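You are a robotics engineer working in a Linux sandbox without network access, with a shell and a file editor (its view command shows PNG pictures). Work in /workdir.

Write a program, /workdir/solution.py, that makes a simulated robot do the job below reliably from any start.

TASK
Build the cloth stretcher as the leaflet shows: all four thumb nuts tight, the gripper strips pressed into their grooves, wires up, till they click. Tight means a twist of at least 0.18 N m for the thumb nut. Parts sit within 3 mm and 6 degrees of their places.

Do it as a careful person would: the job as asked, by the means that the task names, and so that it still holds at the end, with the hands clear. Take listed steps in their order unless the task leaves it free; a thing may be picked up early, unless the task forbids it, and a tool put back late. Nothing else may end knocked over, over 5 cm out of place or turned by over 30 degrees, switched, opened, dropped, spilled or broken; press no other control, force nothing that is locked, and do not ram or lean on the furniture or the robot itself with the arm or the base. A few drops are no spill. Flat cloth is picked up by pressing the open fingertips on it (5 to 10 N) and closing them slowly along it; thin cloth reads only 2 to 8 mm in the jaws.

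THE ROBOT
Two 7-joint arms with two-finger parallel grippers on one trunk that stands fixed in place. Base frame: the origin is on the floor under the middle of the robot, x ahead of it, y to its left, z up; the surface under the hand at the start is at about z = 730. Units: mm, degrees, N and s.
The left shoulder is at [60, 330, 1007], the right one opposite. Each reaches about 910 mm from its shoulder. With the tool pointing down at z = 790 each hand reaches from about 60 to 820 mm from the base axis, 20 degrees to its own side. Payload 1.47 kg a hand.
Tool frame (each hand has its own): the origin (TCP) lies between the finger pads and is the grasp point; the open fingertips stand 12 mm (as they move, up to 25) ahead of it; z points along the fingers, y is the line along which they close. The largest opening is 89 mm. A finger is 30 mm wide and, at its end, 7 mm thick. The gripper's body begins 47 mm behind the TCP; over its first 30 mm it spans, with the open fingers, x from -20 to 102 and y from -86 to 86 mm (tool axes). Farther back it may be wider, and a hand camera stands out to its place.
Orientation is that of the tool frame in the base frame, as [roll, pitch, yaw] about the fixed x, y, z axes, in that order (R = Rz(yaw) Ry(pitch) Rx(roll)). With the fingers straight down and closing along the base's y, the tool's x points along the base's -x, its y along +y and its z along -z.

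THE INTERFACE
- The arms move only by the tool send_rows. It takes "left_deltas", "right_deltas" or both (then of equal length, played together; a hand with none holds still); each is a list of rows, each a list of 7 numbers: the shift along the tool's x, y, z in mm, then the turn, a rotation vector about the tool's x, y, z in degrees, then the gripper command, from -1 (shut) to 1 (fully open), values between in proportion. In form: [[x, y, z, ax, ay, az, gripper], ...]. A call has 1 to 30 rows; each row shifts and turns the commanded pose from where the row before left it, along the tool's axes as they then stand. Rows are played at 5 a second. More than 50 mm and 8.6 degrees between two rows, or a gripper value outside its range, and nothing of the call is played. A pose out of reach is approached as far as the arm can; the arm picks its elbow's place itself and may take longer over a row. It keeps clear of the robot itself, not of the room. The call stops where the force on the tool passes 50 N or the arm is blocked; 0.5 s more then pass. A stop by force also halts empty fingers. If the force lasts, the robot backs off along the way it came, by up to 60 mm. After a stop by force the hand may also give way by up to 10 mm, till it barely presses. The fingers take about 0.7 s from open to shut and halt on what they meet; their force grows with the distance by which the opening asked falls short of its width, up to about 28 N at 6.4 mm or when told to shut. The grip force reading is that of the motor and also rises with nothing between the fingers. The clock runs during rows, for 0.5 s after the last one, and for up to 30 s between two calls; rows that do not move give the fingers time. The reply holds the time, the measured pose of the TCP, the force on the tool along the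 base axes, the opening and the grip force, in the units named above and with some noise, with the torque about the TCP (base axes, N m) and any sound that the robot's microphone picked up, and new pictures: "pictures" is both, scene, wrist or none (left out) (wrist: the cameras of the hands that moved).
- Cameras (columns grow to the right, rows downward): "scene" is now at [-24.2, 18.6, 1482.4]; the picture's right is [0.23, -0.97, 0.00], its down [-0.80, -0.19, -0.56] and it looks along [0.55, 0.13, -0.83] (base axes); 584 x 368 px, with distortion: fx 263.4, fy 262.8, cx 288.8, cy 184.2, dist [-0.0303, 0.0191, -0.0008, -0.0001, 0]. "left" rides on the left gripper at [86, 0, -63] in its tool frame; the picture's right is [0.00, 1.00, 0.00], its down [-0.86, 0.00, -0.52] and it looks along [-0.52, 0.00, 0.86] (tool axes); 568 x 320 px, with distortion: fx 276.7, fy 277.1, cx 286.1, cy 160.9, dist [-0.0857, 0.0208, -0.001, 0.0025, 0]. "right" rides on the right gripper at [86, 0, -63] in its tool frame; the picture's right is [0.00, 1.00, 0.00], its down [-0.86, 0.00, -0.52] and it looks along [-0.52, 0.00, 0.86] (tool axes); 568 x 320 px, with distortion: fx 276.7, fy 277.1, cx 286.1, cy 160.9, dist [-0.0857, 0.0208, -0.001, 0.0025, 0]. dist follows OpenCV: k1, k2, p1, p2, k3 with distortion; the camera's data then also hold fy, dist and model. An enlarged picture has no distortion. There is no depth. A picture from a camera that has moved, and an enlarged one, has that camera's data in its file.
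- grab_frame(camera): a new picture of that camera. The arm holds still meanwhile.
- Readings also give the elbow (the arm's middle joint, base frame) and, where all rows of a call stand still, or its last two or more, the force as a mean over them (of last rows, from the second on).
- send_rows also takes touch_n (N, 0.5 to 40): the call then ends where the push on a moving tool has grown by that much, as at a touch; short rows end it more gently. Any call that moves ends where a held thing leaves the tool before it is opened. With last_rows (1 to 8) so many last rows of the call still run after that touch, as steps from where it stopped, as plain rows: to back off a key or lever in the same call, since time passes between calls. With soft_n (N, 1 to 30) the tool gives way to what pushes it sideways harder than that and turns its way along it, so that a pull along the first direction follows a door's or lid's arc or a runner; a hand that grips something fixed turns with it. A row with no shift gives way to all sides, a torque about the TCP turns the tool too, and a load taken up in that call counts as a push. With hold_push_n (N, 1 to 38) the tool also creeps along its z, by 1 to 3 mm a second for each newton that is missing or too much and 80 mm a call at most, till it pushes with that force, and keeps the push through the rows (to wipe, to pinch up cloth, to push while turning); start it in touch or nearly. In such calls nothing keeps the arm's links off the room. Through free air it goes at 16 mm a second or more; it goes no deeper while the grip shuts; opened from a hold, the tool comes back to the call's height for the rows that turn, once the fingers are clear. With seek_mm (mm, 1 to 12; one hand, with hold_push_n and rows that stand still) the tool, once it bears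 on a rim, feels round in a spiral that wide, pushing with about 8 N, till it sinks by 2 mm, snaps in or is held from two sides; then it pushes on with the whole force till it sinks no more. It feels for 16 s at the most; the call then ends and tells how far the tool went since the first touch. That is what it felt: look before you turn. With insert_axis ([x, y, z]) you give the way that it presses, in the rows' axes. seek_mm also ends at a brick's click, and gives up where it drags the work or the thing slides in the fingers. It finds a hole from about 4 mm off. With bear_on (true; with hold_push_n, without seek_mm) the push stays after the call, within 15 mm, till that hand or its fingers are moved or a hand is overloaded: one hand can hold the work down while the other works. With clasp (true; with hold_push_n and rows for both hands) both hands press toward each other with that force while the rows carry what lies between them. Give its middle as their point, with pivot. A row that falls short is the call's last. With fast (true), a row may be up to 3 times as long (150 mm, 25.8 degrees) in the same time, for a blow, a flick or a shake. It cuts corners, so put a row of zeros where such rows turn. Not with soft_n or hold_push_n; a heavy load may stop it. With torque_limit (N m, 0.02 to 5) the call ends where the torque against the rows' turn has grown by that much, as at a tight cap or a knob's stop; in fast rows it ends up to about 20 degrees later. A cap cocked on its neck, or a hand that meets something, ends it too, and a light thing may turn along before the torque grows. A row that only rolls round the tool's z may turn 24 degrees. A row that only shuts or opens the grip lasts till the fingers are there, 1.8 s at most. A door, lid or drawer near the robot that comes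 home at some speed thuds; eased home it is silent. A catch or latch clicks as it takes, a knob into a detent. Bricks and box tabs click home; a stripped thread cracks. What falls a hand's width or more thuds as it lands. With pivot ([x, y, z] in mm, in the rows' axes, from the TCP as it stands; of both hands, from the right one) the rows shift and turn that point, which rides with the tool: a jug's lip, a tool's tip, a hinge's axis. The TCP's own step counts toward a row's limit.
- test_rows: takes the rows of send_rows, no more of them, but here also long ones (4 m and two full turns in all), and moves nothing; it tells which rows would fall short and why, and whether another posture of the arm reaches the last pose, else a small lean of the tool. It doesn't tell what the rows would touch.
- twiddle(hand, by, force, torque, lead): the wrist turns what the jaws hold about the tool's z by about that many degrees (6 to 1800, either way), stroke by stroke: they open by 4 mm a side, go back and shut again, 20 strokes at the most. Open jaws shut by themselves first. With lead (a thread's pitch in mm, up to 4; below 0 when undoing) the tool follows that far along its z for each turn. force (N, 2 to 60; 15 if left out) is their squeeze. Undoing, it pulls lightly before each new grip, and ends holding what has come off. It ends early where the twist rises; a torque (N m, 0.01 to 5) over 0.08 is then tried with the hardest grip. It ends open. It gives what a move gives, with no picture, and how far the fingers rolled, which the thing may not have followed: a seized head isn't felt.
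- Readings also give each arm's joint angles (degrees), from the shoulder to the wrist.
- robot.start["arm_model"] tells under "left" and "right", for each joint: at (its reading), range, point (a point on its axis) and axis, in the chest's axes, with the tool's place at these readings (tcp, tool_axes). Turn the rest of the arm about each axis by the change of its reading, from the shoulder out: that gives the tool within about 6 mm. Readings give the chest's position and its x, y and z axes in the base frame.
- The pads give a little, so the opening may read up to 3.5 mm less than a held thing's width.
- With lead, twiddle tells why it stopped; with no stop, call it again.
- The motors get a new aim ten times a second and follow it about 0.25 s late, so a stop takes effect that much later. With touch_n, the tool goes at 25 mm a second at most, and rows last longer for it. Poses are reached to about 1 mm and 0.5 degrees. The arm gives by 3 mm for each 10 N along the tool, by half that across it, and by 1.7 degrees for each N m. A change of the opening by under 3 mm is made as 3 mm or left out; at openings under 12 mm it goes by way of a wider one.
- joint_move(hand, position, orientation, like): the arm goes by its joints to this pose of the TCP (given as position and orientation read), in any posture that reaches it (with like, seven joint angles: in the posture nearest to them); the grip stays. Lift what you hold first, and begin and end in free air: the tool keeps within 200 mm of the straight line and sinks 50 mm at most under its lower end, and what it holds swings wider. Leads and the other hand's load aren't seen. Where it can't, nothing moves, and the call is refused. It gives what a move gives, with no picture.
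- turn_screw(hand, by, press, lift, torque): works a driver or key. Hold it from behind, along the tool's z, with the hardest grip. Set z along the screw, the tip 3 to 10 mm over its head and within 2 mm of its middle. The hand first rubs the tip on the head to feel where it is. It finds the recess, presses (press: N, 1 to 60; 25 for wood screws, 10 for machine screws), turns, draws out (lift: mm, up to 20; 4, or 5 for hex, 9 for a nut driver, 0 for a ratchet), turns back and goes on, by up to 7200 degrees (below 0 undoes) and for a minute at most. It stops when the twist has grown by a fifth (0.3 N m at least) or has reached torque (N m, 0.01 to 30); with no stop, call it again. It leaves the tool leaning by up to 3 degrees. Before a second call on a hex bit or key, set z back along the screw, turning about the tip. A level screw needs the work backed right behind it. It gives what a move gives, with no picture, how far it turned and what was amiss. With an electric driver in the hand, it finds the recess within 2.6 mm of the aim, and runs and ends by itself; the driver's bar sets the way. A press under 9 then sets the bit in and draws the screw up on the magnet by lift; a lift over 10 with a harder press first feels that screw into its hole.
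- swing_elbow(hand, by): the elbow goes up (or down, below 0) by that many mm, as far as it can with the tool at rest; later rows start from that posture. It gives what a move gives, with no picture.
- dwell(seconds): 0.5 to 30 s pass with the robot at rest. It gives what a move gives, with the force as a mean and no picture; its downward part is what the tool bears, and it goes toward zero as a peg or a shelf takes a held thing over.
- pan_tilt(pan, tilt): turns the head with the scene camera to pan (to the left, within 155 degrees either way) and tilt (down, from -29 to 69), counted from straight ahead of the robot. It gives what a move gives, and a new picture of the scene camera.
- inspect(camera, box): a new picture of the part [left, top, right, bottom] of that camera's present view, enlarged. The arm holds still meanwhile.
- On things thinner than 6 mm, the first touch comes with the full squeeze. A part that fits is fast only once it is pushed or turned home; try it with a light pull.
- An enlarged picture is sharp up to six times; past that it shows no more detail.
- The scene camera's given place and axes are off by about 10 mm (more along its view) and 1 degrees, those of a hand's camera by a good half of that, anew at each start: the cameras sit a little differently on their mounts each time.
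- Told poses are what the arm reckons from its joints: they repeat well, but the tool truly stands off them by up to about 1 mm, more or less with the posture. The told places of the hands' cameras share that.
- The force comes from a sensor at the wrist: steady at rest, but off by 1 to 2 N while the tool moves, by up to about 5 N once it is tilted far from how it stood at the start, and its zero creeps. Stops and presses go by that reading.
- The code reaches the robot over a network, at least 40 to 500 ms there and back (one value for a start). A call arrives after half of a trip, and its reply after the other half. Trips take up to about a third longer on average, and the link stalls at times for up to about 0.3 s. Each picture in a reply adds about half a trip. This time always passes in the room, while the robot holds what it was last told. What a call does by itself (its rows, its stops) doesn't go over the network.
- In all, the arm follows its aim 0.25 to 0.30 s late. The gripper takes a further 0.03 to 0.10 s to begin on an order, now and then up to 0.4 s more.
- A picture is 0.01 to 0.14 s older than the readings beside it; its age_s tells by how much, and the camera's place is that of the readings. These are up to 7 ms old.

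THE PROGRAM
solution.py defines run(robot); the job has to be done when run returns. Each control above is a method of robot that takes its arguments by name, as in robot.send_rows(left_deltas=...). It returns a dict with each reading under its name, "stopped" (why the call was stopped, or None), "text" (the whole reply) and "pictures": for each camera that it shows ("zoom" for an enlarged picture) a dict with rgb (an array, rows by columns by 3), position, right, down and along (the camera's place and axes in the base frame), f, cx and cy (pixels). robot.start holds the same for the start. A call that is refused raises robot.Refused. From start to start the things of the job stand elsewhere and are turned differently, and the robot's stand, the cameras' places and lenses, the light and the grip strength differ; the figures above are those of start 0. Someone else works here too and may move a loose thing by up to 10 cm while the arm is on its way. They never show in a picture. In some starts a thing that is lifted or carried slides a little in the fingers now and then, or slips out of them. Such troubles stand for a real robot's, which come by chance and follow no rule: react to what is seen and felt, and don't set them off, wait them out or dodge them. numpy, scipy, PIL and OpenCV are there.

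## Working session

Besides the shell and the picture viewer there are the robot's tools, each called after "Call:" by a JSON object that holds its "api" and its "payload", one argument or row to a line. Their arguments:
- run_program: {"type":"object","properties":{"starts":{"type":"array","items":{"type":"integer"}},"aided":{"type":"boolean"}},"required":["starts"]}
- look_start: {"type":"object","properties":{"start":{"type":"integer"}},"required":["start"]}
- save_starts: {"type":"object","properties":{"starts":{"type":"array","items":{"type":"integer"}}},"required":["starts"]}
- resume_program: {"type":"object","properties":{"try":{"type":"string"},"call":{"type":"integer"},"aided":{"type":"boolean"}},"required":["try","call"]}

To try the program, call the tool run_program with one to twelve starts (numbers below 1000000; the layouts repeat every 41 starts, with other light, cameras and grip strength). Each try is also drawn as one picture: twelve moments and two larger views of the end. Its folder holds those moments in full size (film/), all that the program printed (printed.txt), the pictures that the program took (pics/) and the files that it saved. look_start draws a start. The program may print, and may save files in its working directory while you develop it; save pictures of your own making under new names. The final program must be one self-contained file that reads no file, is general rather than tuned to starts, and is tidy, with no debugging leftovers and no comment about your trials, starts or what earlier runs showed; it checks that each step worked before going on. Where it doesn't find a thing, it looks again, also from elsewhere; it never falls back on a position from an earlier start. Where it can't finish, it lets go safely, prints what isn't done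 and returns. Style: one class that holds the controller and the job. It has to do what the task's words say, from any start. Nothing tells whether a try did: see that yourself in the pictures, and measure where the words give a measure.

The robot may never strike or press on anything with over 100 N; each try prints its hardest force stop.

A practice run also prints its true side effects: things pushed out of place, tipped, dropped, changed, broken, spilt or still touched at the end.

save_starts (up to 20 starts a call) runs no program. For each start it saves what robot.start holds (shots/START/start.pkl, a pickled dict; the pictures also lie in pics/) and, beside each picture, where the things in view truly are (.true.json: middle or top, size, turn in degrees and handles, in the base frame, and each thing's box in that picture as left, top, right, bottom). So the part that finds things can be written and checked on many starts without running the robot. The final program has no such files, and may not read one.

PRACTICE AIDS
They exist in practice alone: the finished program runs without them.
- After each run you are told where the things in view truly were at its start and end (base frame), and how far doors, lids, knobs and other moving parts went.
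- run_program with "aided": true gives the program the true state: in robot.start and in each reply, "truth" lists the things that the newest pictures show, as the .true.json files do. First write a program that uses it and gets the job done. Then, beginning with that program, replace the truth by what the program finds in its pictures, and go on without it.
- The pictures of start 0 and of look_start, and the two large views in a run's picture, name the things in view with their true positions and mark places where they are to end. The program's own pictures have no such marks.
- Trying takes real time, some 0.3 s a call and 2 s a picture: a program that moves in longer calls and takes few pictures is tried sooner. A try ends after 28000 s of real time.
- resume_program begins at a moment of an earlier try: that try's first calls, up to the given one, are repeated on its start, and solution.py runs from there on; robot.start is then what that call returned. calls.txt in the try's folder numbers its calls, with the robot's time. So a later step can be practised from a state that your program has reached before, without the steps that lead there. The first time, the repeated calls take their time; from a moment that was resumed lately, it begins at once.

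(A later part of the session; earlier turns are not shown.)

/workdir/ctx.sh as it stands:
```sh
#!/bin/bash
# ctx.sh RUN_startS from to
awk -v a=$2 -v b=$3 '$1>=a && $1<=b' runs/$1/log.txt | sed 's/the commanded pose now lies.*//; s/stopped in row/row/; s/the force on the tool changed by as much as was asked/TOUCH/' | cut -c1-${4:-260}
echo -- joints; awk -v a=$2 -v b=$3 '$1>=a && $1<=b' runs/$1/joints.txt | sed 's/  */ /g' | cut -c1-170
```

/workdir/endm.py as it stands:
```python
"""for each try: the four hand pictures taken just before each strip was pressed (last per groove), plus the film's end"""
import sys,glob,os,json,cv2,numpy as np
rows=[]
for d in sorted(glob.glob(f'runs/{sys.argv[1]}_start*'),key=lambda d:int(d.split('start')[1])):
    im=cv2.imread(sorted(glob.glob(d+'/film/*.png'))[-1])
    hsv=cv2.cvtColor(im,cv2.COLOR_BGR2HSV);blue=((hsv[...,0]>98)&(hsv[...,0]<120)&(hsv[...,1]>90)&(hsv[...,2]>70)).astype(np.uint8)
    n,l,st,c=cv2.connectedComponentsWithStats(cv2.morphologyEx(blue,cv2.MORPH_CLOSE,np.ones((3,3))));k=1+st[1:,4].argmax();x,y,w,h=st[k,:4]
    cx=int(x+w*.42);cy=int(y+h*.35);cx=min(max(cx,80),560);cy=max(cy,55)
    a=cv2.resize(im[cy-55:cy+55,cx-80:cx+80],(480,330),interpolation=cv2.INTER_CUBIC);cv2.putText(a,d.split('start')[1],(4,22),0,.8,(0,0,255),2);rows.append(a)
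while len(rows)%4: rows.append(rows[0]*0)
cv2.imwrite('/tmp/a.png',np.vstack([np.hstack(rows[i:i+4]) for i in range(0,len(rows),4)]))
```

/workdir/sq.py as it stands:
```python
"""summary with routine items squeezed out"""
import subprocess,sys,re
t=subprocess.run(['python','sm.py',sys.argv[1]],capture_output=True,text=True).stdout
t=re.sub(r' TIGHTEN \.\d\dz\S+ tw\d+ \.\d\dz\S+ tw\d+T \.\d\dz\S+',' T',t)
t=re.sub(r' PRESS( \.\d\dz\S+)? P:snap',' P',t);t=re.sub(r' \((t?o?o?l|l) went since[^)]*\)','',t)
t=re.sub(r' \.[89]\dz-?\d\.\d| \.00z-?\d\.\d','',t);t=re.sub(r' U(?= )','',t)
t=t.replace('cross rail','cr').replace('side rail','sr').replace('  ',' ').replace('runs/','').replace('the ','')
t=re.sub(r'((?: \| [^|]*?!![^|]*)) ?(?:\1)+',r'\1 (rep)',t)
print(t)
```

Call:
{"api": "run_program", "payload": {
  "starts": [314,315,316,317,318,319,320,321,322,323,324,325]
}}

```text
start 314: the program ran to its end; ended at 1643 s after 742 calls; force stops 0; side effects: none; picture: runs/052_start314/film.png
truly, at the start (base frame, mm): side cheek middle [502.0, -38.0, 788.0], turned 0.0 degrees; side cheek middle [502.0, -92.0, 788.0], turned 0.0 degrees; brace middle [502.0, 311.0, 756.0], turned 0.0 degrees; cross rail middle [695.0, 468.0, 746.0], turned 157.0 degrees; cross rail middle [547.0, 468.0, 747.0], turned -90.0 degrees; side rail middle [472.0, 468.0, 747.0], turned -90.0 degrees; side rail middle [380.0, 566.0, 747.0], turned -97.0 degrees; thumb nut middle [645.0, -41.0, 745.0], turned 100.0 degrees; thumb nut middle [381.0, -189.0, 745.0], turned 56.0 degrees; thumb nut middle [343.0, -109.0, 745.0], turned -3.0 degrees; thumb nut middle [517.0, -244.0, 745.0], turned -158.0 degrees; gripper strip middle [590.0, -148.0, 746.0], turned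 0.0 degrees; gripper strip middle [590.0, -198.0, 746.0], turned 0.0 degrees; gripper strip middle [557.0, -375.0, 738.0], turned 161.0 degrees; gripper strip middle [318.0, 55.0, 743.0], turned 100.0 degrees; stretcher base middle [512.0, 140.0, 747.0], turned -90.0 degrees
truly, at the end (base frame, mm): side cheek middle [514.0, 241.0, 796.0], turned 0.0 degrees; side cheek middle [514.0, 41.0, 796.0], turned 0.0 degrees; brace middle [514.0, 141.0, 775.0], turned -90.0 degrees; cross rail middle [414.0, 141.0, 825.0], turned 90.0 degrees; cross rail middle [615.0, 141.0, 825.0], turned -90.0 degrees; side rail middle [515.0, 241.0, 825.0], turned 180.0 degrees; side rail middle [514.0, 41.0, 825.0], turned -180.0 degrees; thumb nut middle [414.0, 241.0, 841.0], turned -165.0 degrees; thumb nut middle [614.0, 241.0, 841.0], turned 54.0 degrees; thumb nut middle [614.0, 41.0, 841.0], turned 13.0 degrees; thumb nut middle [414.0, 41.0, 841.0], turned -82.0 degrees; gripper strip middle [414.0, 141.0, 837.0], turned 90.0 degrees; gripper strip middle [615.0, 141.0, 837.0], turned 90.0 degrees; gripper strip middle [515.0, 241.0, 837.0], turned 180.0 degrees; gripper strip middle [514.0, 41.0, 837.0], turned 0.0 degrees; yellow t-shirt middle [516.0, -710.0, 732.0], its own corners (two of the hem, then the upper outer ends) [[333.0, -845.0, 732.0], [334.0, -576.0, 735.0], [603.0, -501.0, 733.0], [603.0, -919.0, 733.0]], the middle of its top edge [676.0, -710.0, 732.0], 100% lying open
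The stretcher is built.

start 315: the program ran to its end; ended at 1820 s after 840 calls; force stops 0; side effects: none; picture: runs/052_start315/film.png
truly, at the start (base frame, mm): side cheek middle [552.0, -88.0, 788.0], turned 0.0 degrees; side cheek middle [552.0, -142.0, 788.0], turned 0.0 degrees; brace middle [472.0, 261.0, 756.0], turned 8.0 degrees; cross rail middle [739.0, 486.0, 745.0], turned -102.0 degrees; cross rail middle [597.0, 418.0, 747.0], turned -90.0 degrees; side rail middle [529.0, 500.0, 747.0], turned 81.0 degrees; side rail middle [396.0, 452.0, 747.0], turned -87.0 degrees; thumb nut middle [479.0, -311.0, 745.0], turned -120.0 degrees; thumb nut middle [394.0, -148.0, 745.0], turned -43.0 degrees; thumb nut middle [593.0, -366.0, 742.0], turned -4.0 degrees; thumb nut middle [610.0, -413.0, 737.0], turned 79.0 degrees; gripper strip middle [611.0, -191.0, 746.0], turned 169.0 degrees; gripper strip middle [645.0, -277.0, 746.0], turned -144.0 degrees; gripper strip middle [488.0, -409.0, 738.0], turned -180.0 degrees; gripper strip middle [464.0, -248.0, 746.0], turned 0.0 degrees; stretcher base middle [562.0, 90.0, 747.0], turned -90.0 degrees
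truly, at the end (base frame, mm): side cheek middle [560.0, -4.0, 796.0], turned 3.0 degrees; side cheek middle [550.0, 196.0, 796.0], turned 3.0 degrees; brace middle [554.0, 96.0, 775.0], turned -87.0 degrees; cross rail middle [454.0, 91.0, 825.0], turned 93.0 degrees; cross rail middle [655.0, 101.0, 825.0], turned -87.0 degrees; side rail middle [559.0, -4.0, 825.0], turned 3.0 degrees; side rail middle [550.0, 196.0, 825.0], turned -177.0 degrees; thumb nut middle [450.0, 191.0, 841.0], turned -88.0 degrees; thumb nut middle [649.0, 201.0, 841.0], turned -1.0 degrees; thumb nut middle [460.0, -9.0, 841.0], turned 57.0 degrees; thumb nut middle [659.0, 1.0, 841.0], turned 78.0 degrees; gripper strip middle [454.0, 91.0, 837.0], turned -87.0 degrees; gripper strip middle [550.0, 196.0, 837.0], turned -177.0 degrees; gripper strip middle [655.0, 101.0, 837.0], turned 93.0 degrees; gripper strip middle [559.0, -4.0, 837.0], turned 3.0 degrees
Trying again: the cross rail is no longer where it was.
Trying again: the nut does not sit in its place.
Trying again: the nut sticks in its place.
The stretcher is built.

start 316: the program ran to its end; ended at 2023 s after 799 calls; force stops 0; side effects: none; picture: runs/052_start316/film.png
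truly, at the start (base frame, mm): side cheek middle [602.0, 12.0, 788.0], turned 0.0 degrees; side cheek middle [602.0, -42.0, 788.0], turned 0.0 degrees; brace middle [602.0, 361.0, 756.0], turned 0.0 degrees; cross rail middle [766.0, 572.0, 747.0], turned -84.0 degrees; cross rail middle [647.0, 518.0, 747.0], turned -90.0 degrees; side rail middle [572.0, 518.0, 747.0], turned -90.0 degrees; side rail middle [475.0, 564.0, 747.0], turned 106.0 degrees; thumb nut middle [459.0, -49.0, 745.0], turned 90.0 degrees; thumb nut middle [802.0, -114.0, 737.0], turned 159.0 degrees; thumb nut middle [417.0, -113.0, 740.0], turned 120.0 degrees; thumb nut middle [646.0, -205.0, 745.0], turned -152.0 degrees; gripper strip middle [690.0, -98.0, 746.0], turned 0.0 degrees; gripper strip middle [690.0, -148.0, 746.0], turned 0.0 degrees; gripper strip middle [526.0, -335.0, 738.0], turned -27.0 degrees; gripper strip middle [537.0, -157.0, 746.0], turned 171.0 degrees; yellow t-shirt middle [615.0, -660.0, 732.0], its own corners (two of the hem, then the upper outer ends) [[433.0, -795.0, 732.0], [433.0, -526.0, 735.0], [703.0, -451.0, 733.0], [703.0, -869.0, 733.0]], the middle of its top edge [776.0, -660.0, 732.0], 100% lying open
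truly, at the end (base frame, mm): side cheek middle [611.0, 290.0, 796.0], turned -1.0 degrees; side cheek middle [609.0, 91.0, 796.0], turned -1.0 degrees; brace middle [610.0, 191.0, 775.0], turned 89.0 degrees; cross rail middle [710.0, 190.0, 825.0], turned -91.0 degrees; cross rail middle [509.0, 192.0, 825.0], turned -91.0 degrees; side rail middle [611.0, 291.0, 825.0], turned 179.0 degrees; side rail middle [608.0, 91.0, 825.0], turned -1.0 degrees; thumb nut middle [511.0, 292.0, 841.0], turned 58.0 degrees; thumb nut middle [709.0, 89.0, 841.0], turned -108.0 degrees; thumb nut middle [711.0, 289.0, 841.0], turned 4.0 degrees; thumb nut middle [509.0, 92.0, 841.0], turned -139.0 degrees; gripper strip middle [509.0, 192.0, 837.0], turned 89.0 degrees; gripper strip middle [608.0, 91.0, 837.0], turned -1.0 degrees; gripper strip middle [710.0, 190.0, 837.0], turned -91.0 degrees; gripper strip middle [611.0, 291.0, 837.0], turned 179.0 degrees
Trying again: the strip slipped out of the fingers.
Trying again: the fingers did not close well on the strip.
The stretcher is built.

start 317: the program ran to its end; ended at 1739 s after 707 calls; force stops 0; side effects: none; picture: runs/052_start317/film.png
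truly, at the start (base frame, mm): side cheek middle [502.0, -138.0, 788.0], turned 0.0 degrees; side cheek middle [502.0, -192.0, 788.0], turned 0.0 degrees; brace middle [502.0, 211.0, 756.0], turned 0.0 degrees; cross rail middle [635.0, 416.0, 747.0], turned -103.0 degrees; cross rail middle [547.0, 368.0, 747.0], turned -90.0 degrees; side rail middle [472.0, 368.0, 747.0], turned -90.0 degrees; side rail middle [397.0, 368.0, 747.0], turned -90.0 degrees; thumb nut middle [675.0, -200.0, 745.0], turned -75.0 degrees; thumb nut middle [422.0, -297.0, 745.0], turned -69.0 degrees; thumb nut middle [669.0, -341.0, 745.0], turned -123.0 degrees; thumb nut middle [398.0, -383.0, 745.0], turned 88.0 degrees; gripper strip middle [616.0, -260.0, 746.0], turned -174.0 degrees; gripper strip middle [590.0, -298.0, 746.0], turned 0.0 degrees; gripper strip middle [414.0, -248.0, 746.0], turned 0.0 degrees; gripper strip middle [568.0, -351.0, 746.0], turned 160.0 degrees; stretcher base middle [512.0, 40.0, 747.0], turned -90.0 degrees
truly, at the end (base frame, mm): side cheek middle [513.0, 141.0, 796.0], turned 0.0 degrees; side cheek middle [513.0, -59.0, 796.0], turned 0.0 degrees; brace middle [513.0, 40.0, 775.0], turned -90.0 degrees; cross rail middle [413.0, 40.0, 825.0], turned 90.0 degrees; cross rail middle [614.0, 42.0, 825.0], turned -90.0 degrees; side rail middle [514.0, -59.0, 825.0], turned -180.0 degrees; side rail middle [513.0, 141.0, 825.0], turned -180.0 degrees; thumb nut middle [413.0, -59.0, 841.0], turned -137.0 degrees; thumb nut middle [613.0, -59.0, 841.0], turned 33.0 degrees; thumb nut middle [613.0, 141.0, 841.0], turned 117.0 degrees; thumb nut middle [413.0, 141.0, 841.0], turned -140.0 degrees; gripper strip middle [413.0, 40.0, 837.0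], turned -90.0 degrees; gripper strip middle [513.0, 141.0, 837.0], turned 0.0 degrees; gripper strip middle [514.0, -59.0, 837.0], turned 0.0 degrees; gripper strip middle [614.0, 42.0, 837.0], turned -90.0 degrees; yellow t-shirt middle [515.0, -810.0, 732.0], its own corners (two of the hem, then the upper outer ends) [[333.0, -945.0, 732.0], [333.0, -676.0, 735.0], [603.0, -601.0, 733.0], [603.0, -1019.0, 733.0]], the middle of its top edge [676.0, -810.0, 732.0], 100% lying open
The stretcher is built.

start 318: the program ran to its end; ended at 1866 s after 915 calls; force stops 0; side effects: none; picture: runs/052_start318/film.png
truly, at the start (base frame, mm): side cheek middle [602.0, -188.0, 788.0], turned 0.0 degrees; side cheek middle [602.0, -242.0, 788.0], turned 0.0 degrees; brace middle [602.0, 161.0, 756.0], turned 0.0 degrees; cross rail middle [741.0, 344.0, 747.0], turned -112.0 degrees; cross rail middle [647.0, 318.0, 747.0], turned -90.0 degrees; side rail middle [572.0, 318.0, 747.0], turned -90.0 degrees; side rail middle [421.0, 151.0, 745.0], turned -87.0 degrees; thumb nut middle [676.0, -437.0, 745.0], turned 51.0 degrees; thumb nut middle [805.0, -366.0, 737.0], turned -170.0 degrees; thumb nut middle [647.0, -519.0, 737.0], turned 46.0 degrees; thumb nut middle [522.0, -523.0, 737.0], turned -176.0 degrees; gripper strip middle [690.0, -298.0, 746.0], turned 0.0 degrees; gripper strip middle [690.0, -348.0, 746.0], turned 0.0 degrees; gripper strip middle [514.0, -298.0, 746.0], turned 0.0 degrees; gripper strip middle [504.0, -362.0, 746.0], turned -149.0 degrees; stretcher base middle [612.0, -10.0, 747.0], turned -90.0 degrees
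truly, at the end (base frame, mm): side cheek middle [600.0, -113.0, 796.0], turned -2.0 degrees; side cheek middle [608.0, 87.0, 796.0], turned -2.0 degrees; brace middle [604.0, -14.0, 775.0], turned -92.0 degrees; cross rail middle [504.0, -9.0, 825.0], turned 88.0 degrees; cross rail middle [704.0, -17.0, 825.0], turned -92.0 degrees; side rail middle [607.0, 87.0, 825.0], turned 178.0 degrees; side rail middle [599.0, -113.0, 825.0], turned 178.0 degrees; thumb nut middle [508.0, 91.0, 841.0], turned 51.0 degrees; thumb nut middle [700.0, -117.0, 841.0], turned 70.0 degrees; thumb nut middle [708.0, 83.0, 841.0], turned -19.0 degrees; thumb nut middle [500.0, -109.0, 841.0], turned 109.0 degrees; gripper strip middle [607.0, 87.0, 837.0], turned -2.0 degrees; gripper strip middle [704.0, -17.0, 837.0], turned 88.0 degrees; gripper strip middle [599.0, -113.0, 837.0], turned -2.0 degrees; gripper strip middle [504.0, -9.0, 837.0], turned -92.0 degrees
Trying again: the cross rail slipped out of the fingers.
Trying again: the strip is no longer where it was.
The stretcher is built.

start 319: the program ran to its end; ended at 2039 s after 830 calls; force stops 0; side effects: none; picture: runs/052_start319/film.png
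truly, at the start (base frame, mm): side cheek middle [652.0, -188.0, 788.0], turned 0.0 degrees; side cheek middle [652.0, -242.0, 788.0], turned 0.0 degrees; brace middle [652.0, 161.0, 756.0], turned 0.0 degrees; cross rail middle [870.0, 299.0, 745.0], turned 166.0 degrees; cross rail middle [697.0, 318.0, 747.0], turned -90.0 degrees; side rail middle [611.0, 355.0, 747.0], turned -79.0 degrees; side rail middle [522.0, 369.0, 747.0], turned 84.0 degrees; thumb nut middle [550.0, -444.0, 745.0], turned -98.0 degrees; thumb nut middle [590.0, -528.0, 737.0], turned 81.0 degrees; thumb nut middle [497.0, -223.0, 745.0], turned 103.0 degrees; thumb nut middle [807.0, -490.0, 737.0], turned 81.0 degrees; gripper strip middle [740.0, -298.0, 746.0], turned 0.0 degrees; gripper strip middle [740.0, -348.0, 746.0], turned 0.0 degrees; gripper strip middle [564.0, -298.0, 746.0], turned 0.0 degrees; gripper strip middle [564.0, -348.0, 746.0], turned 0.0 degrees
truly, at the end (base frame, mm): side cheek middle [658.0, -108.0, 796.0], turned 0.0 degrees; side cheek middle [656.0, 91.0, 796.0], turned 1.0 degrees; brace middle [657.0, -9.0, 775.0], turned -89.0 degrees; cross rail middle [757.0, -8.0, 825.0], turned 90.0 degrees; cross rail middle [556.0, -10.0, 825.0], turned -89.0 degrees; side rail middle [657.0, -109.0, 825.0], turned -180.0 degrees; side rail middle [655.0, 91.0, 825.0], turned 0.0 degrees; thumb nut middle [556.0, 90.0, 841.0], turned -69.0 degrees; thumb nut middle [758.0, -108.0, 841.0], turned 178.0 degrees; thumb nut middle [558.0, -109.0, 841.0], turned 110.0 degrees; thumb nut middle [756.0, 92.0, 841.0], turned -84.0 degrees; gripper strip middle [655.0, 91.0, 837.0], turned 0.0 degrees; gripper strip middle [757.0, -8.0, 837.0], turned 90.0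 degrees; gripper strip middle [657.0, -109.0, 837.0], turned 0.0 degrees; gripper strip middle [556.0, -10.0, 837.0], turned 91.0 degrees
Trying again: the cross rail is no longer where it was.
The stretcher is built.

start 320: the program ran to its end; ended at 1750 s after 750 calls; force stops 0; side effects: none; picture: runs/052_start320/film.png
truly, at the start (base frame, mm): side cheek middle [602.0, -138.0, 788.0], turned 0.0 degrees; side cheek middle [602.0, -192.0, 788.0], turned 0.0 degrees; brace middle [602.0, 211.0, 756.0], turned 0.0 degrees; cross rail middle [722.0, 368.0, 747.0], turned -90.0 degrees; cross rail middle [647.0, 368.0, 747.0], turned -90.0 degrees; side rail middle [572.0, 368.0, 747.0], turned -90.0 degrees; side rail middle [477.0, 405.0, 747.0], turned 90.0 degrees; thumb nut middle [531.0, -370.0, 745.0], turned -33.0 degrees; thumb nut middle [429.0, -433.0, 737.0], turned 121.0 degrees; thumb nut middle [449.0, -254.0, 745.0], turned 97.0 degrees; thumb nut middle [837.0, -229.0, 737.0], turned 125.0 degrees; gripper strip middle [690.0, -248.0, 746.0], turned 0.0 degrees; gripper strip middle [690.0, -298.0, 746.0], turned 0.0 degrees; gripper strip middle [520.0, -313.0, 746.0], turned 171.0 degrees; gripper strip middle [567.0, -427.0, 738.0], turned -177.0 degrees; stretcher base middle [612.0, 40.0, 747.0], turned -90.0 degrees
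truly, at the end (base frame, mm): side cheek middle [601.0, -58.0, 796.0], turned -1.0 degrees; side cheek middle [603.0, 141.0, 796.0], turned -1.0 degrees; brace middle [602.0, 42.0, 775.0], turned -91.0 degrees; cross rail middle [702.0, 41.0, 825.0], turned 89.0 degrees; cross rail middle [502.0, 43.0, 825.0], turned 89.0 degrees; side rail middle [601.0, -58.0, 825.0], turned 0.0 degrees; side rail middle [604.0, 142.0, 825.0], turned 0.0 degrees; thumb nut middle [501.0, -57.0, 841.0], turned 18.0 degrees; thumb nut middle [701.0, -59.0, 841.0], turned 28.0 degrees; thumb nut middle [503.0, 142.0, 841.0], turned 162.0 degrees; thumb nut middle [703.0, 141.0, 841.0], turned -83.0 degrees; gripper strip middle [502.0, 43.0, 837.0], turned 89.0 degrees; gripper strip middle [604.0, 142.0, 837.0], turned 0.0 degrees; gripper strip middle [601.0, -58.0, 837.0], turned 180.0 degrees; gripper strip middle [702.0, 41.0, 837.0], turned 89.0 degrees
Trying again: no strip lies where one was seen.
The stretcher is built.

start 321: the program ran to its end; ended at 1804 s after 848 calls; force stops 0; side effects: none; picture: runs/052_start321/film.png
truly, at the start (base frame, mm): side cheek middle [652.0, -38.0, 788.0], turned 0.0 degrees; side cheek middle [652.0, -92.0, 788.0], turned 0.0 degrees; brace middle [652.0, 311.0, 756.0], turned 0.0 degrees; cross rail middle [853.0, 480.0, 745.0], turned -127.0 degrees; cross rail middle [697.0, 468.0, 747.0], turned -90.0 degrees; side rail middle [622.0, 468.0, 747.0], turned -90.0 degrees; side rail middle [529.0, 485.0, 747.0], turned -100.0 degrees; thumb nut middle [512.0, -260.0, 745.0], turned -12.0 degrees; thumb nut middle [718.0, -370.0, 737.0], turned -6.0 degrees; thumb nut middle [546.0, -367.0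, 737.0], turned -69.0 degrees; thumb nut middle [887.0, -138.0, 737.0], turned -163.0 degrees; gripper strip middle [740.0, -148.0, 746.0], turned 0.0 degrees; gripper strip middle [740.0, -198.0, 746.0], turned 0.0 degrees; gripper strip middle [564.0, -148.0, 746.0], turned 0.0 degrees; gripper strip middle [579.0, -214.0, 746.0], turned 5.0 degrees; stretcher base middle [662.0, 140.0, 747.0], turned -90.0 degrees
truly, at the end (base frame, mm): side cheek middle [662.0, 241.0, 796.0], turned -1.0 degrees; side cheek middle [659.0, 42.0, 796.0], turned -1.0 degrees; brace middle [661.0, 141.0, 775.0], turned 89.0 degrees; cross rail middle [760.0, 140.0, 825.0], turned 89.0 degrees; cross rail middle [560.0, 144.0, 825.0], turned -91.0 degrees; side rail middle [658.0, 42.0, 825.0], turned 179.0 degrees; side rail middle [662.0, 242.0, 825.0], turned 179.0 degrees; thumb nut middle [762.0, 240.0, 841.0], turned 56.0 degrees; thumb nut middle [562.0, 243.0, 841.0], turned -110.0 degrees; thumb nut middle [559.0, 44.0, 841.0], turned -158.0 degrees; thumb nut middle [759.0, 40.0, 841.0], turned -45.0 degrees; gripper strip middle [760.0, 140.0, 837.0], turned 89.0 degrees; gripper strip middle [662.0, 242.0, 837.0], turned -1.0 degrees; gripper strip middle [560.0, 144.0, 837.0], turned 89.0 degrees; gripper strip middle [658.0, 42.0, 837.0], turned -1.0 degrees
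Trying again: the nut slipped out of the fingers.
The stretcher is built.

start 322: the program ran to its end; ended at 1917 s after 763 calls; force stops 0; side effects: none; picture: runs/052_start322/film.png
truly, at the start (base frame, mm): side cheek middle [552.0, -38.0, 788.0], turned 0.0 degrees; side cheek middle [552.0, -92.0, 788.0], turned 0.0 degrees; brace middle [552.0, 311.0, 756.0], turned 0.0 degrees; cross rail middle [830.0, 444.0, 739.0], turned 81.0 degrees; cross rail middle [597.0, 468.0, 747.0], turned -90.0 degrees; side rail middle [522.0, 468.0, 747.0], turned -90.0 degrees; side rail middle [408.0, 471.0, 747.0], turned -90.0 degrees; thumb nut middle [699.0, -306.0, 745.0], turned 87.0 degrees; thumb nut middle [698.0, -56.0, 745.0], turned -58.0 degrees; thumb nut middle [624.0, -322.0, 742.0], turned 8.0 degrees; thumb nut middle [472.0, -277.0, 745.0], turned 67.0 degrees; gripper strip middle [620.0, -146.0, 746.0], turned 166.0 degrees; gripper strip middle [640.0, -198.0, 746.0], turned 0.0 degrees; gripper strip middle [463.0, -222.0, 746.0], turned -171.0 degrees; gripper strip middle [555.0, -332.0, 744.0], turned 94.0 degrees; stretcher base middle [562.0, 140.0, 747.0], turned -90.0 degrees
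truly, at the end (base frame, mm): side cheek middle [560.0, 241.0, 796.0], turned -2.0 degrees; side cheek middle [555.0, 41.0, 796.0], turned -2.0 degrees; brace middle [558.0, 141.0, 775.0], turned 88.0 degrees; cross rail middle [458.0, 143.0, 825.0], turned -91.0 degrees; cross rail middle [658.0, 138.0, 825.0], turned -92.0 degrees; side rail middle [555.0, 41.0, 825.0], turned 178.0 degrees; side rail middle [560.0, 241.0, 825.0], turned 179.0 degrees; thumb nut middle [460.0, 243.0, 841.0], turned 139.0 degrees; thumb nut middle [655.0, 39.0, 841.0], turned -94.0 degrees; thumb nut middle [660.0, 238.0, 841.0], turned -100.0 degrees; thumb nut middle [455.0, 44.0, 841.0], turned 114.0 degrees; gripper strip middle [555.0, 41.0, 837.0], turned 178.0 degrees; gripper strip middle [658.0, 138.0, 837.0], turned -92.0 degrees; gripper strip middle [458.0, 143.0, 837.0], turned -91.0 degrees; gripper strip middle [560.0, 241.0, 837.0], turned -1.0 degrees; yellow t-shirt middle [565.0, -710.0, 732.0], its own corners (two of the hem, then the upper outer ends) [[383.0, -845.0, 732.0], [383.0, -576.0, 735.0], [653.0, -501.0, 733.0], [653.0, -919.0, 733.0]], the middle of its top edge [726.0, -710.0, 732.0], 100% lying open
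Trying again: the nut is no longer where it was.
The stretcher is built.

start 323: the program ran to its end; ended at 1815 s after 817 calls; force stops 0; side effects: none; picture: runs/052_start323/film.png
truly, at the start (base frame, mm): side cheek middle [602.0, -88.0, 788.0], turned 0.0 degrees; side cheek middle [602.0, -142.0, 788.0], turned 0.0 degrees; brace middle [808.0, 444.0, 752.0], turned 75.0 degrees; cross rail middle [722.0, 418.0, 747.0], turned -90.0 degrees; cross rail middle [647.0, 418.0, 747.0], turned -90.0 degrees; side rail middle [572.0, 418.0, 747.0], turned -90.0 degrees; side rail middle [456.0, 507.0, 747.0], turned 101.0 degrees; thumb nut middle [704.0, -395.0, 737.0], turned -33.0 degrees; thumb nut middle [539.0, -417.0, 737.0], turned 142.0 degrees; thumb nut middle [420.0, -287.0, 741.0], turned 149.0 degrees; thumb nut middle [478.0, -338.0, 745.0], turned -176.0 degrees; gripper strip middle [690.0, -198.0, 746.0], turned 0.0 degrees; gripper strip middle [690.0, -248.0, 746.0], turned 0.0 degrees; gripper strip middle [514.0, -198.0, 746.0], turned 0.0 degrees; gripper strip middle [514.0, -248.0, 746.0], turned 0.0 degrees; stretcher base middle [612.0, 90.0, 747.0], turned -90.0 degrees
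truly, at the end (base frame, mm): side cheek middle [588.0, -27.0, 796.0], turned 0.0 degrees; side cheek middle [588.0, 172.0, 796.0], turned 0.0 degrees; brace middle [588.0, 73.0, 775.0], turned 90.0 degrees; cross rail middle [488.0, 73.0, 825.0], turned 90.0 degrees; cross rail middle [689.0, 72.0, 825.0], turned 90.0 degrees; side rail middle [589.0, 172.0, 825.0], turned 180.0 degrees; side rail middle [589.0, -27.0, 825.0], turned 0.0 degrees; thumb nut middle [688.0, 173.0, 841.0], turned -137.0 degrees; thumb nut middle [688.0, -27.0, 841.0], turned 52.0 degrees; thumb nut middle [488.0, 172.0, 841.0], turned -158.0 degrees; thumb nut middle [488.0, -27.0, 841.0], turned -169.0 degrees; gripper strip middle [589.0, 172.0, 837.0], turned 0.0 degrees; gripper strip middle [689.0, 72.0, 837.0], turned 90.0 degrees; gripper strip middle [488.0, 73.0, 837.0], turned 90.0 degrees; gripper strip middle [589.0, -27.0, 837.0], turned 0.0 degrees
Trying again: the cross rail slipped out of the fingers.
Trying again: the nut slipped out of the fingers.
The stretcher is built.

start 324: the program ran to its end; ended at 1665 s after 738 calls; force stops 0; side effects: none; picture: runs/052_start324/film.png
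truly, at the start (base frame, mm): side cheek middle [502.0, -188.0, 788.0], turned 0.0 degrees; side cheek middle [502.0, -242.0, 788.0], turned 0.0 degrees; brace middle [350.0, 244.0, 756.0], turned 87.0 degrees; cross rail middle [686.0, 357.0, 746.0], turned 142.0 degrees; cross rail middle [547.0, 318.0, 747.0], turned -90.0 degrees; side rail middle [472.0, 318.0, 747.0], turned -90.0 degrees; side rail middle [397.0, 318.0, 747.0], turned -90.0 degrees; thumb nut middle [408.0, -540.0, 737.0], turned -33.0 degrees; thumb nut middle [646.0, -414.0, 745.0], turned 170.0 degrees; thumb nut middle [643.0, -229.0, 745.0], turned 90.0 degrees; thumb nut middle [449.0, -490.0, 737.0], turned -176.0 degrees; gripper strip middle [590.0, -298.0, 746.0], turned 0.0 degrees; gripper strip middle [590.0, -348.0, 746.0], turned 0.0 degrees; gripper strip middle [328.0, -241.0, 746.0], turned 102.0 degrees; gripper strip middle [414.0, -348.0, 746.0], turned 0.0 degrees; stretcher base middle [512.0, -10.0, 747.0], turned -90.0 degrees
truly, at the end (base frame, mm): side cheek middle [512.0, 87.0, 796.0], turned 0.0 degrees; side cheek middle [512.0, -112.0, 796.0], turned 0.0 degrees; brace middle [512.0, -13.0, 775.0], turned -90.0 degrees; cross rail middle [411.0, -13.0, 825.0], turned 90.0 degrees; cross rail middle [612.0, -13.0, 825.0], turned 90.0 degrees; side rail middle [511.0, -113.0, 825.0], turned -180.0 degrees; side rail middle [512.0, 87.0, 825.0], turned -180.0 degrees; thumb nut middle [412.0, -112.0, 841.0], turned -39.0 degrees; thumb nut middle [412.0, 87.0, 841.0], turned -125.0 degrees; thumb nut middle [612.0, -112.0, 841.0], turned 114.0 degrees; thumb nut middle [612.0, 87.0, 841.0], turned -73.0 degrees; gripper strip middle [612.0, -13.0, 837.0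], turned 90.0 degrees; gripper strip middle [512.0, 87.0, 837.0], turned 0.0 degrees; gripper strip middle [511.0, -113.0, 837.0], turned -180.0 degrees; gripper strip middle [411.0, -13.0, 837.0], turned 90.0 degrees
Trying again: the cross rail is no longer where it was.
The stretcher is built.

start 325: the program ran to its end; ended at 1923 s after 814 calls; force stops 0; side effects: none; picture: runs/052_start325/film.png
truly, at the start (base frame, mm): side cheek middle [502.0, -38.0, 788.0], turned 0.0 degrees; side cheek middle [502.0, -92.0, 788.0], turned 0.0 degrees; brace middle [502.0, 311.0, 756.0], turned 0.0 degrees; cross rail middle [689.0, 494.0, 746.0], turned 44.0 degrees; cross rail middle [556.0, 457.0, 747.0], turned 88.0 degrees; side rail middle [472.0, 468.0, 747.0], turned -90.0 degrees; side rail middle [397.0, 468.0, 747.0], turned -90.0 degrees; thumb nut middle [655.0, -43.0, 745.0], turned -101.0 degrees; thumb nut middle [616.0, -387.0, 737.0], turned -179.0 degrees; thumb nut middle [441.0, -361.0, 737.0], turned -10.0 degrees; thumb nut middle [317.0, -289.0, 741.0], turned 76.0 degrees; gripper strip middle [590.0, -148.0, 746.0], turned 0.0 degrees; gripper strip middle [590.0, -198.0, 746.0], turned 0.0 degrees; gripper strip middle [388.0, -181.0, 746.0], turned -34.0 degrees; gripper strip middle [490.0, -307.0, 746.0], turned 173.0 degrees; stretcher base middle [512.0, 140.0, 747.0], turned -90.0 degrees
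truly, at the end (base frame, mm): side cheek middle [511.0, 233.0, 796.0], turned -3.0 degrees; side cheek middle [500.0, 34.0, 796.0], turned -3.0 degrees; brace middle [506.0, 133.0, 775.0], turned -93.0 degrees; cross rail middle [405.0, 139.0, 825.0], turned -93.0 degrees; cross rail middle [605.0, 128.0, 825.0], turned 87.0 degrees; side rail middle [500.0, 34.0, 825.0], turned 177.0 degrees; side rail middle [511.0, 234.0, 825.0], turned 177.0 degrees; thumb nut middle [600.0, 28.0, 841.0], turned -81.0 degrees; thumb nut middle [411.0, 239.0, 841.0], turned -51.0 degrees; thumb nut middle [400.0, 39.0, 841.0], turned -59.0 degrees; thumb nut middle [611.0, 228.0, 841.0], turned 12.0 degrees; gripper strip middle [405.0, 139.0, 837.0], turned 87.0 degrees; gripper strip middle [605.0, 128.0, 837.0], turned 87.0 degrees; gripper strip middle [500.0, 34.0, 837.0], turned -3.0 degrees; gripper strip middle [511.0, 234.0, 837.0], turned -3.0 degrees; yellow t-shirt middle [516.0, -710.0, 732.0], its own corners (two of the hem, then the upper outer ends) [[333.0, -845.0, 732.0], [334.0, -576.0, 735.0], [603.0, -501.0, 733.0], [603.0, -919.0, 733.0]], the middle of its top edge [676.0, -710.0, 732.0], 100% lying open
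Trying again: the cross rail does not sit in its place.
The stretcher is built.
```

```bash
cd /workdir && python endm.py 052 && cmp solution.py fin_v3.py && echo same; ls runs/052_start314; cat runs/052_start314/printed.txt | tail -5
```

```text
same
calls.txt
film
film.png
pics
printed.txt
solution.py
The stretcher is built.
```

View /tmp/a.png

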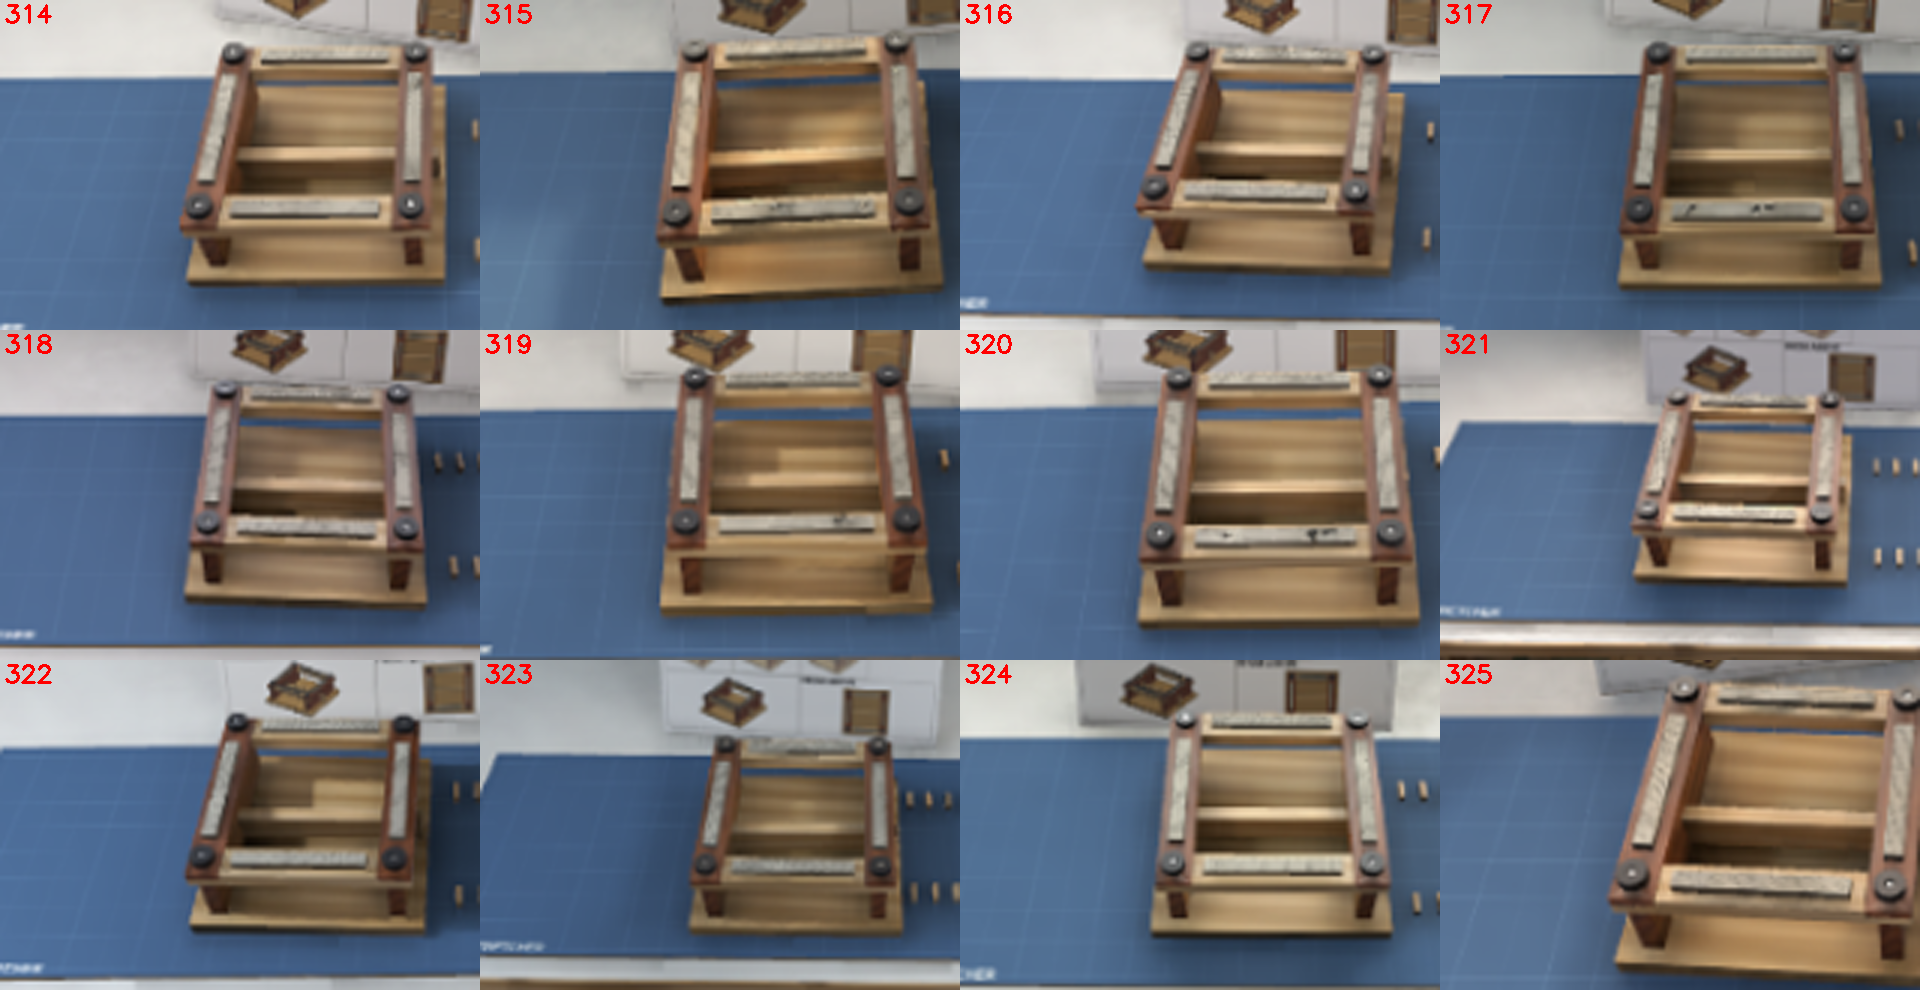

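```bash
cd /workdir && head -5 runs/052_start318/calls.txt | cut -c1-300; for d in runs/052_start*; do echo "$d torque: $(grep -c 'rose to the torque' $d/calls.txt) snap: $(grep -c -i 'snap' $d/calls.txt) thud: $(grep -c -i 'thud' $d/calls.txt) left-tool: $(grep -c -i 'left the tool\|left tool' $d/calls.txt) crack: $(grep -c -i 'crack' $d/calls.txt) blocked: $(grep -c -i 'blocked' $d/calls.txt)"; done; grep -n "^TIGHT\|^HARDEST_PRESS" solution.py
```

```text
1 1.3 s send_rows
2 5.2 s joint_move
3 6.2 s send_rows
4 7.6 s send_rows
5 11.7 s joint_move
runs/052_start314 torque: 0 snap: 0 thud: 0 left-tool: 0 crack: 0 blocked: 0
runs/052_start315 torque: 0 snap: 0 thud: 0 left-tool: 0 crack: 0 blocked: 0
runs/052_start316 torque: 0 snap: 0 thud: 0 left-tool: 0 crack: 0 blocked: 0
runs/052_start317 torque: 0 snap: 0 thud: 0 left-tool: 0 crack: 0 blocked: 0
runs/052_start318 torque: 0 snap: 0 thud: 0 left-tool: 0 crack: 0 blocked: 0
runs/052_start319 torque: 0 snap: 0 thud: 0 left-tool: 0 crack: 0 blocked: 0
runs/052_start320 torque: 0 snap: 0 thud: 0 left-tool: 0 crack: 0 blocked: 0
runs/052_start321 torque: 0 snap: 0 thud: 0 left-tool: 0 crack: 0 blocked: 0
runs/052_start322 torque: 0 snap: 0 thud: 0 left-tool: 0 crack: 0 blocked: 0
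runs/052_start323 torque: 0 snap: 0 thud: 0 left-tool: 0 crack: 0 blocked: 0
runs/052_start324 torque: 0 snap: 0 thud: 0 left-tool: 0 crack: 0 blocked: 0
runs/052_start325 torque: 0 snap: 0 thud: 0 left-tool: 0 crack: 0 blocked: 0
```

```bash
cd /workdir && grep -h twiddle runs/052_start318/calls.txt | cut -c1-400; ls runs/052_start318/film | head -20
```

```text
491 728.1 s twiddle
498 809.1 s twiddle
538 941.4 s twiddle
545 1021.6 s twiddle
595 1163.2 s twiddle
602 1243.2 s twiddle
656 1394.9 s twiddle
663 1475.3 s twiddle
00_0s.png
01_42s.png
02_104s.png
03_166s.png
04_258s.png
05_399s.png
06_522s.png
07_728s.png
08_1022s.png
09_1311s.png
10_1636s.png
11_1866s.png
```

```bash
cd /workdir && grep -n "TIGHT\b.*=\|HARDEST_PRESS.*=" solution.py | head; python sq.py 051 | grep start311 | cut -c800-2000; ./ctx.sh 051_start311 700 735 220 | head -90
```

```text
258:THREAD_PITCH, TIGHT, HARDEST_PRESS = 1., .3, 36.
2187:            reply = self.call('twiddle', hand=hand, by=1200, force=15, torque=TIGHT, lead=THREAD_PITCH)
arm is stretched; short by 18.0 mm and 0.0 degrees)> <791 arm is stretched; short by 15.0 mm and 0.0 degrees)> !!left hand does not reach its goal!! SWEEP (nut) | nut: !!no loose nut is in sight!! | nut: ASIDE nut PD 6 T | strip: ASIDE strip ROLL 2 P | strip: 6 p5 f2 P | strip: 5 p2 P | strip: <1205 stopped in row 6 (right hand): held thing left tool;> !!strip slipped out of fingers!! | strip: 4 p2 PRESS P:snap END cpu 524.73 real 2985.30
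701 t1556 seize {share=0.93 count=100} 0.76
706 t1563 feel {share=0.69 count=90} moved [ 0.3 -0.01 0.29 0. -0.01 -0.01]
706 t1563 taken w 24.00
706 t1563 put_down right [476.19 -78.99 750.91  89.99   1.33  -0.11]
708 t1568 feel {share=0.83 count=89} moved [ 0.25 0.08 0.22 -0. -0.01 0.01]
712 t1576 aside True
713 t1580 UNWIND right (-8.20 -37.80 -36.50 134.50 -21.70 78.50 21.40)
720 t1591 identify {kind=nut pose=[477.21 -77.9  752.04  92.36  -3.54   3.81] tint=0.82} {share=0.86 count=178} tilt 92.40
720 t1591 ASIDE nut
720 t1591 way_down cpu 0.44
720 t1591 take nut left {tool=[  2.14  26.19   9.45  88.75 -96.29  47.59] cost=4.14} 40.00 5.26 [0. 0. 0.]
721 t1595  > send_rows {'fast': True} left hand out of reach, approached as far as the arm can: row 3 (row 3: the arm is stretched; short by 5.0 mm and 4.0 degrees)
722 t1596  > send_rows {'fast': True} left hand out of reach, approached as far as the arm can: row 1 (row 1: the arm is stretched; short by 5.0 mm and 4.0 degrees)
722 t1596 UNWIND left (47.50 77.60 46.10 22.70 -61.10 115.20 -27.60)
726 t1607  > send_rows {'fast': True} left hand out of reach, approached as far as the arm can: row 20 (row 20: the arm is stretched; short by 18.0 mm and 0.0 degrees)
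727 t1609  > send_rows {'fast': True} left hand out of reach, approached as far as the arm can: row 2 (row 2: the arm is stretched; short by 16.0 mm and 0.0 degrees)
727 t1609 TROUBLE the left hand does not reach its goal
-- joints
700 right [ 12.9 8.2 15.1 136.7 10. 25.7 -40.8] 1290.1 [470.93 29.52 825.82 6.05 -10.36 30.29] 6 [0.42 0.12]
707 right [ 35.6 22.4 -1. 117.7 -14.5 48.3 134.2] 1258.0 [ 482.93 30.49 792.62 -11.56 6.6 -119.72] 6 [ 0.72 -0.19]
713 right [ -8.2 -37.8 -36.5 134.5 -21.7 78.5 21.4] 1264.0 [ 330. -55. 1019.71 0. 0. 0. ] 132 [ 0.96 -0. ]
717 left [ 12.1 34.3 53. 108.6 -68.6 63.2 115.1] 1231.0 [572.46 -47.87 854.26 27.79 -13.61 63.36] 121 [0.49 0.5 ]
719 left [ 16. 56.6 61.1 77.2 -59.2 84.7 2.9] 1147.0 [616.32 -48.47 849.22 13.66 3.92 -28.93] 138 [0.88 0.23]
730 left [-47.9 -28.9 -5.7 135.1 -2.9 74. 2.9] 1289.0 [ 330. 55. 1019.71 0. 0. -0. ] 17 [ 0.96 -0. ]
```

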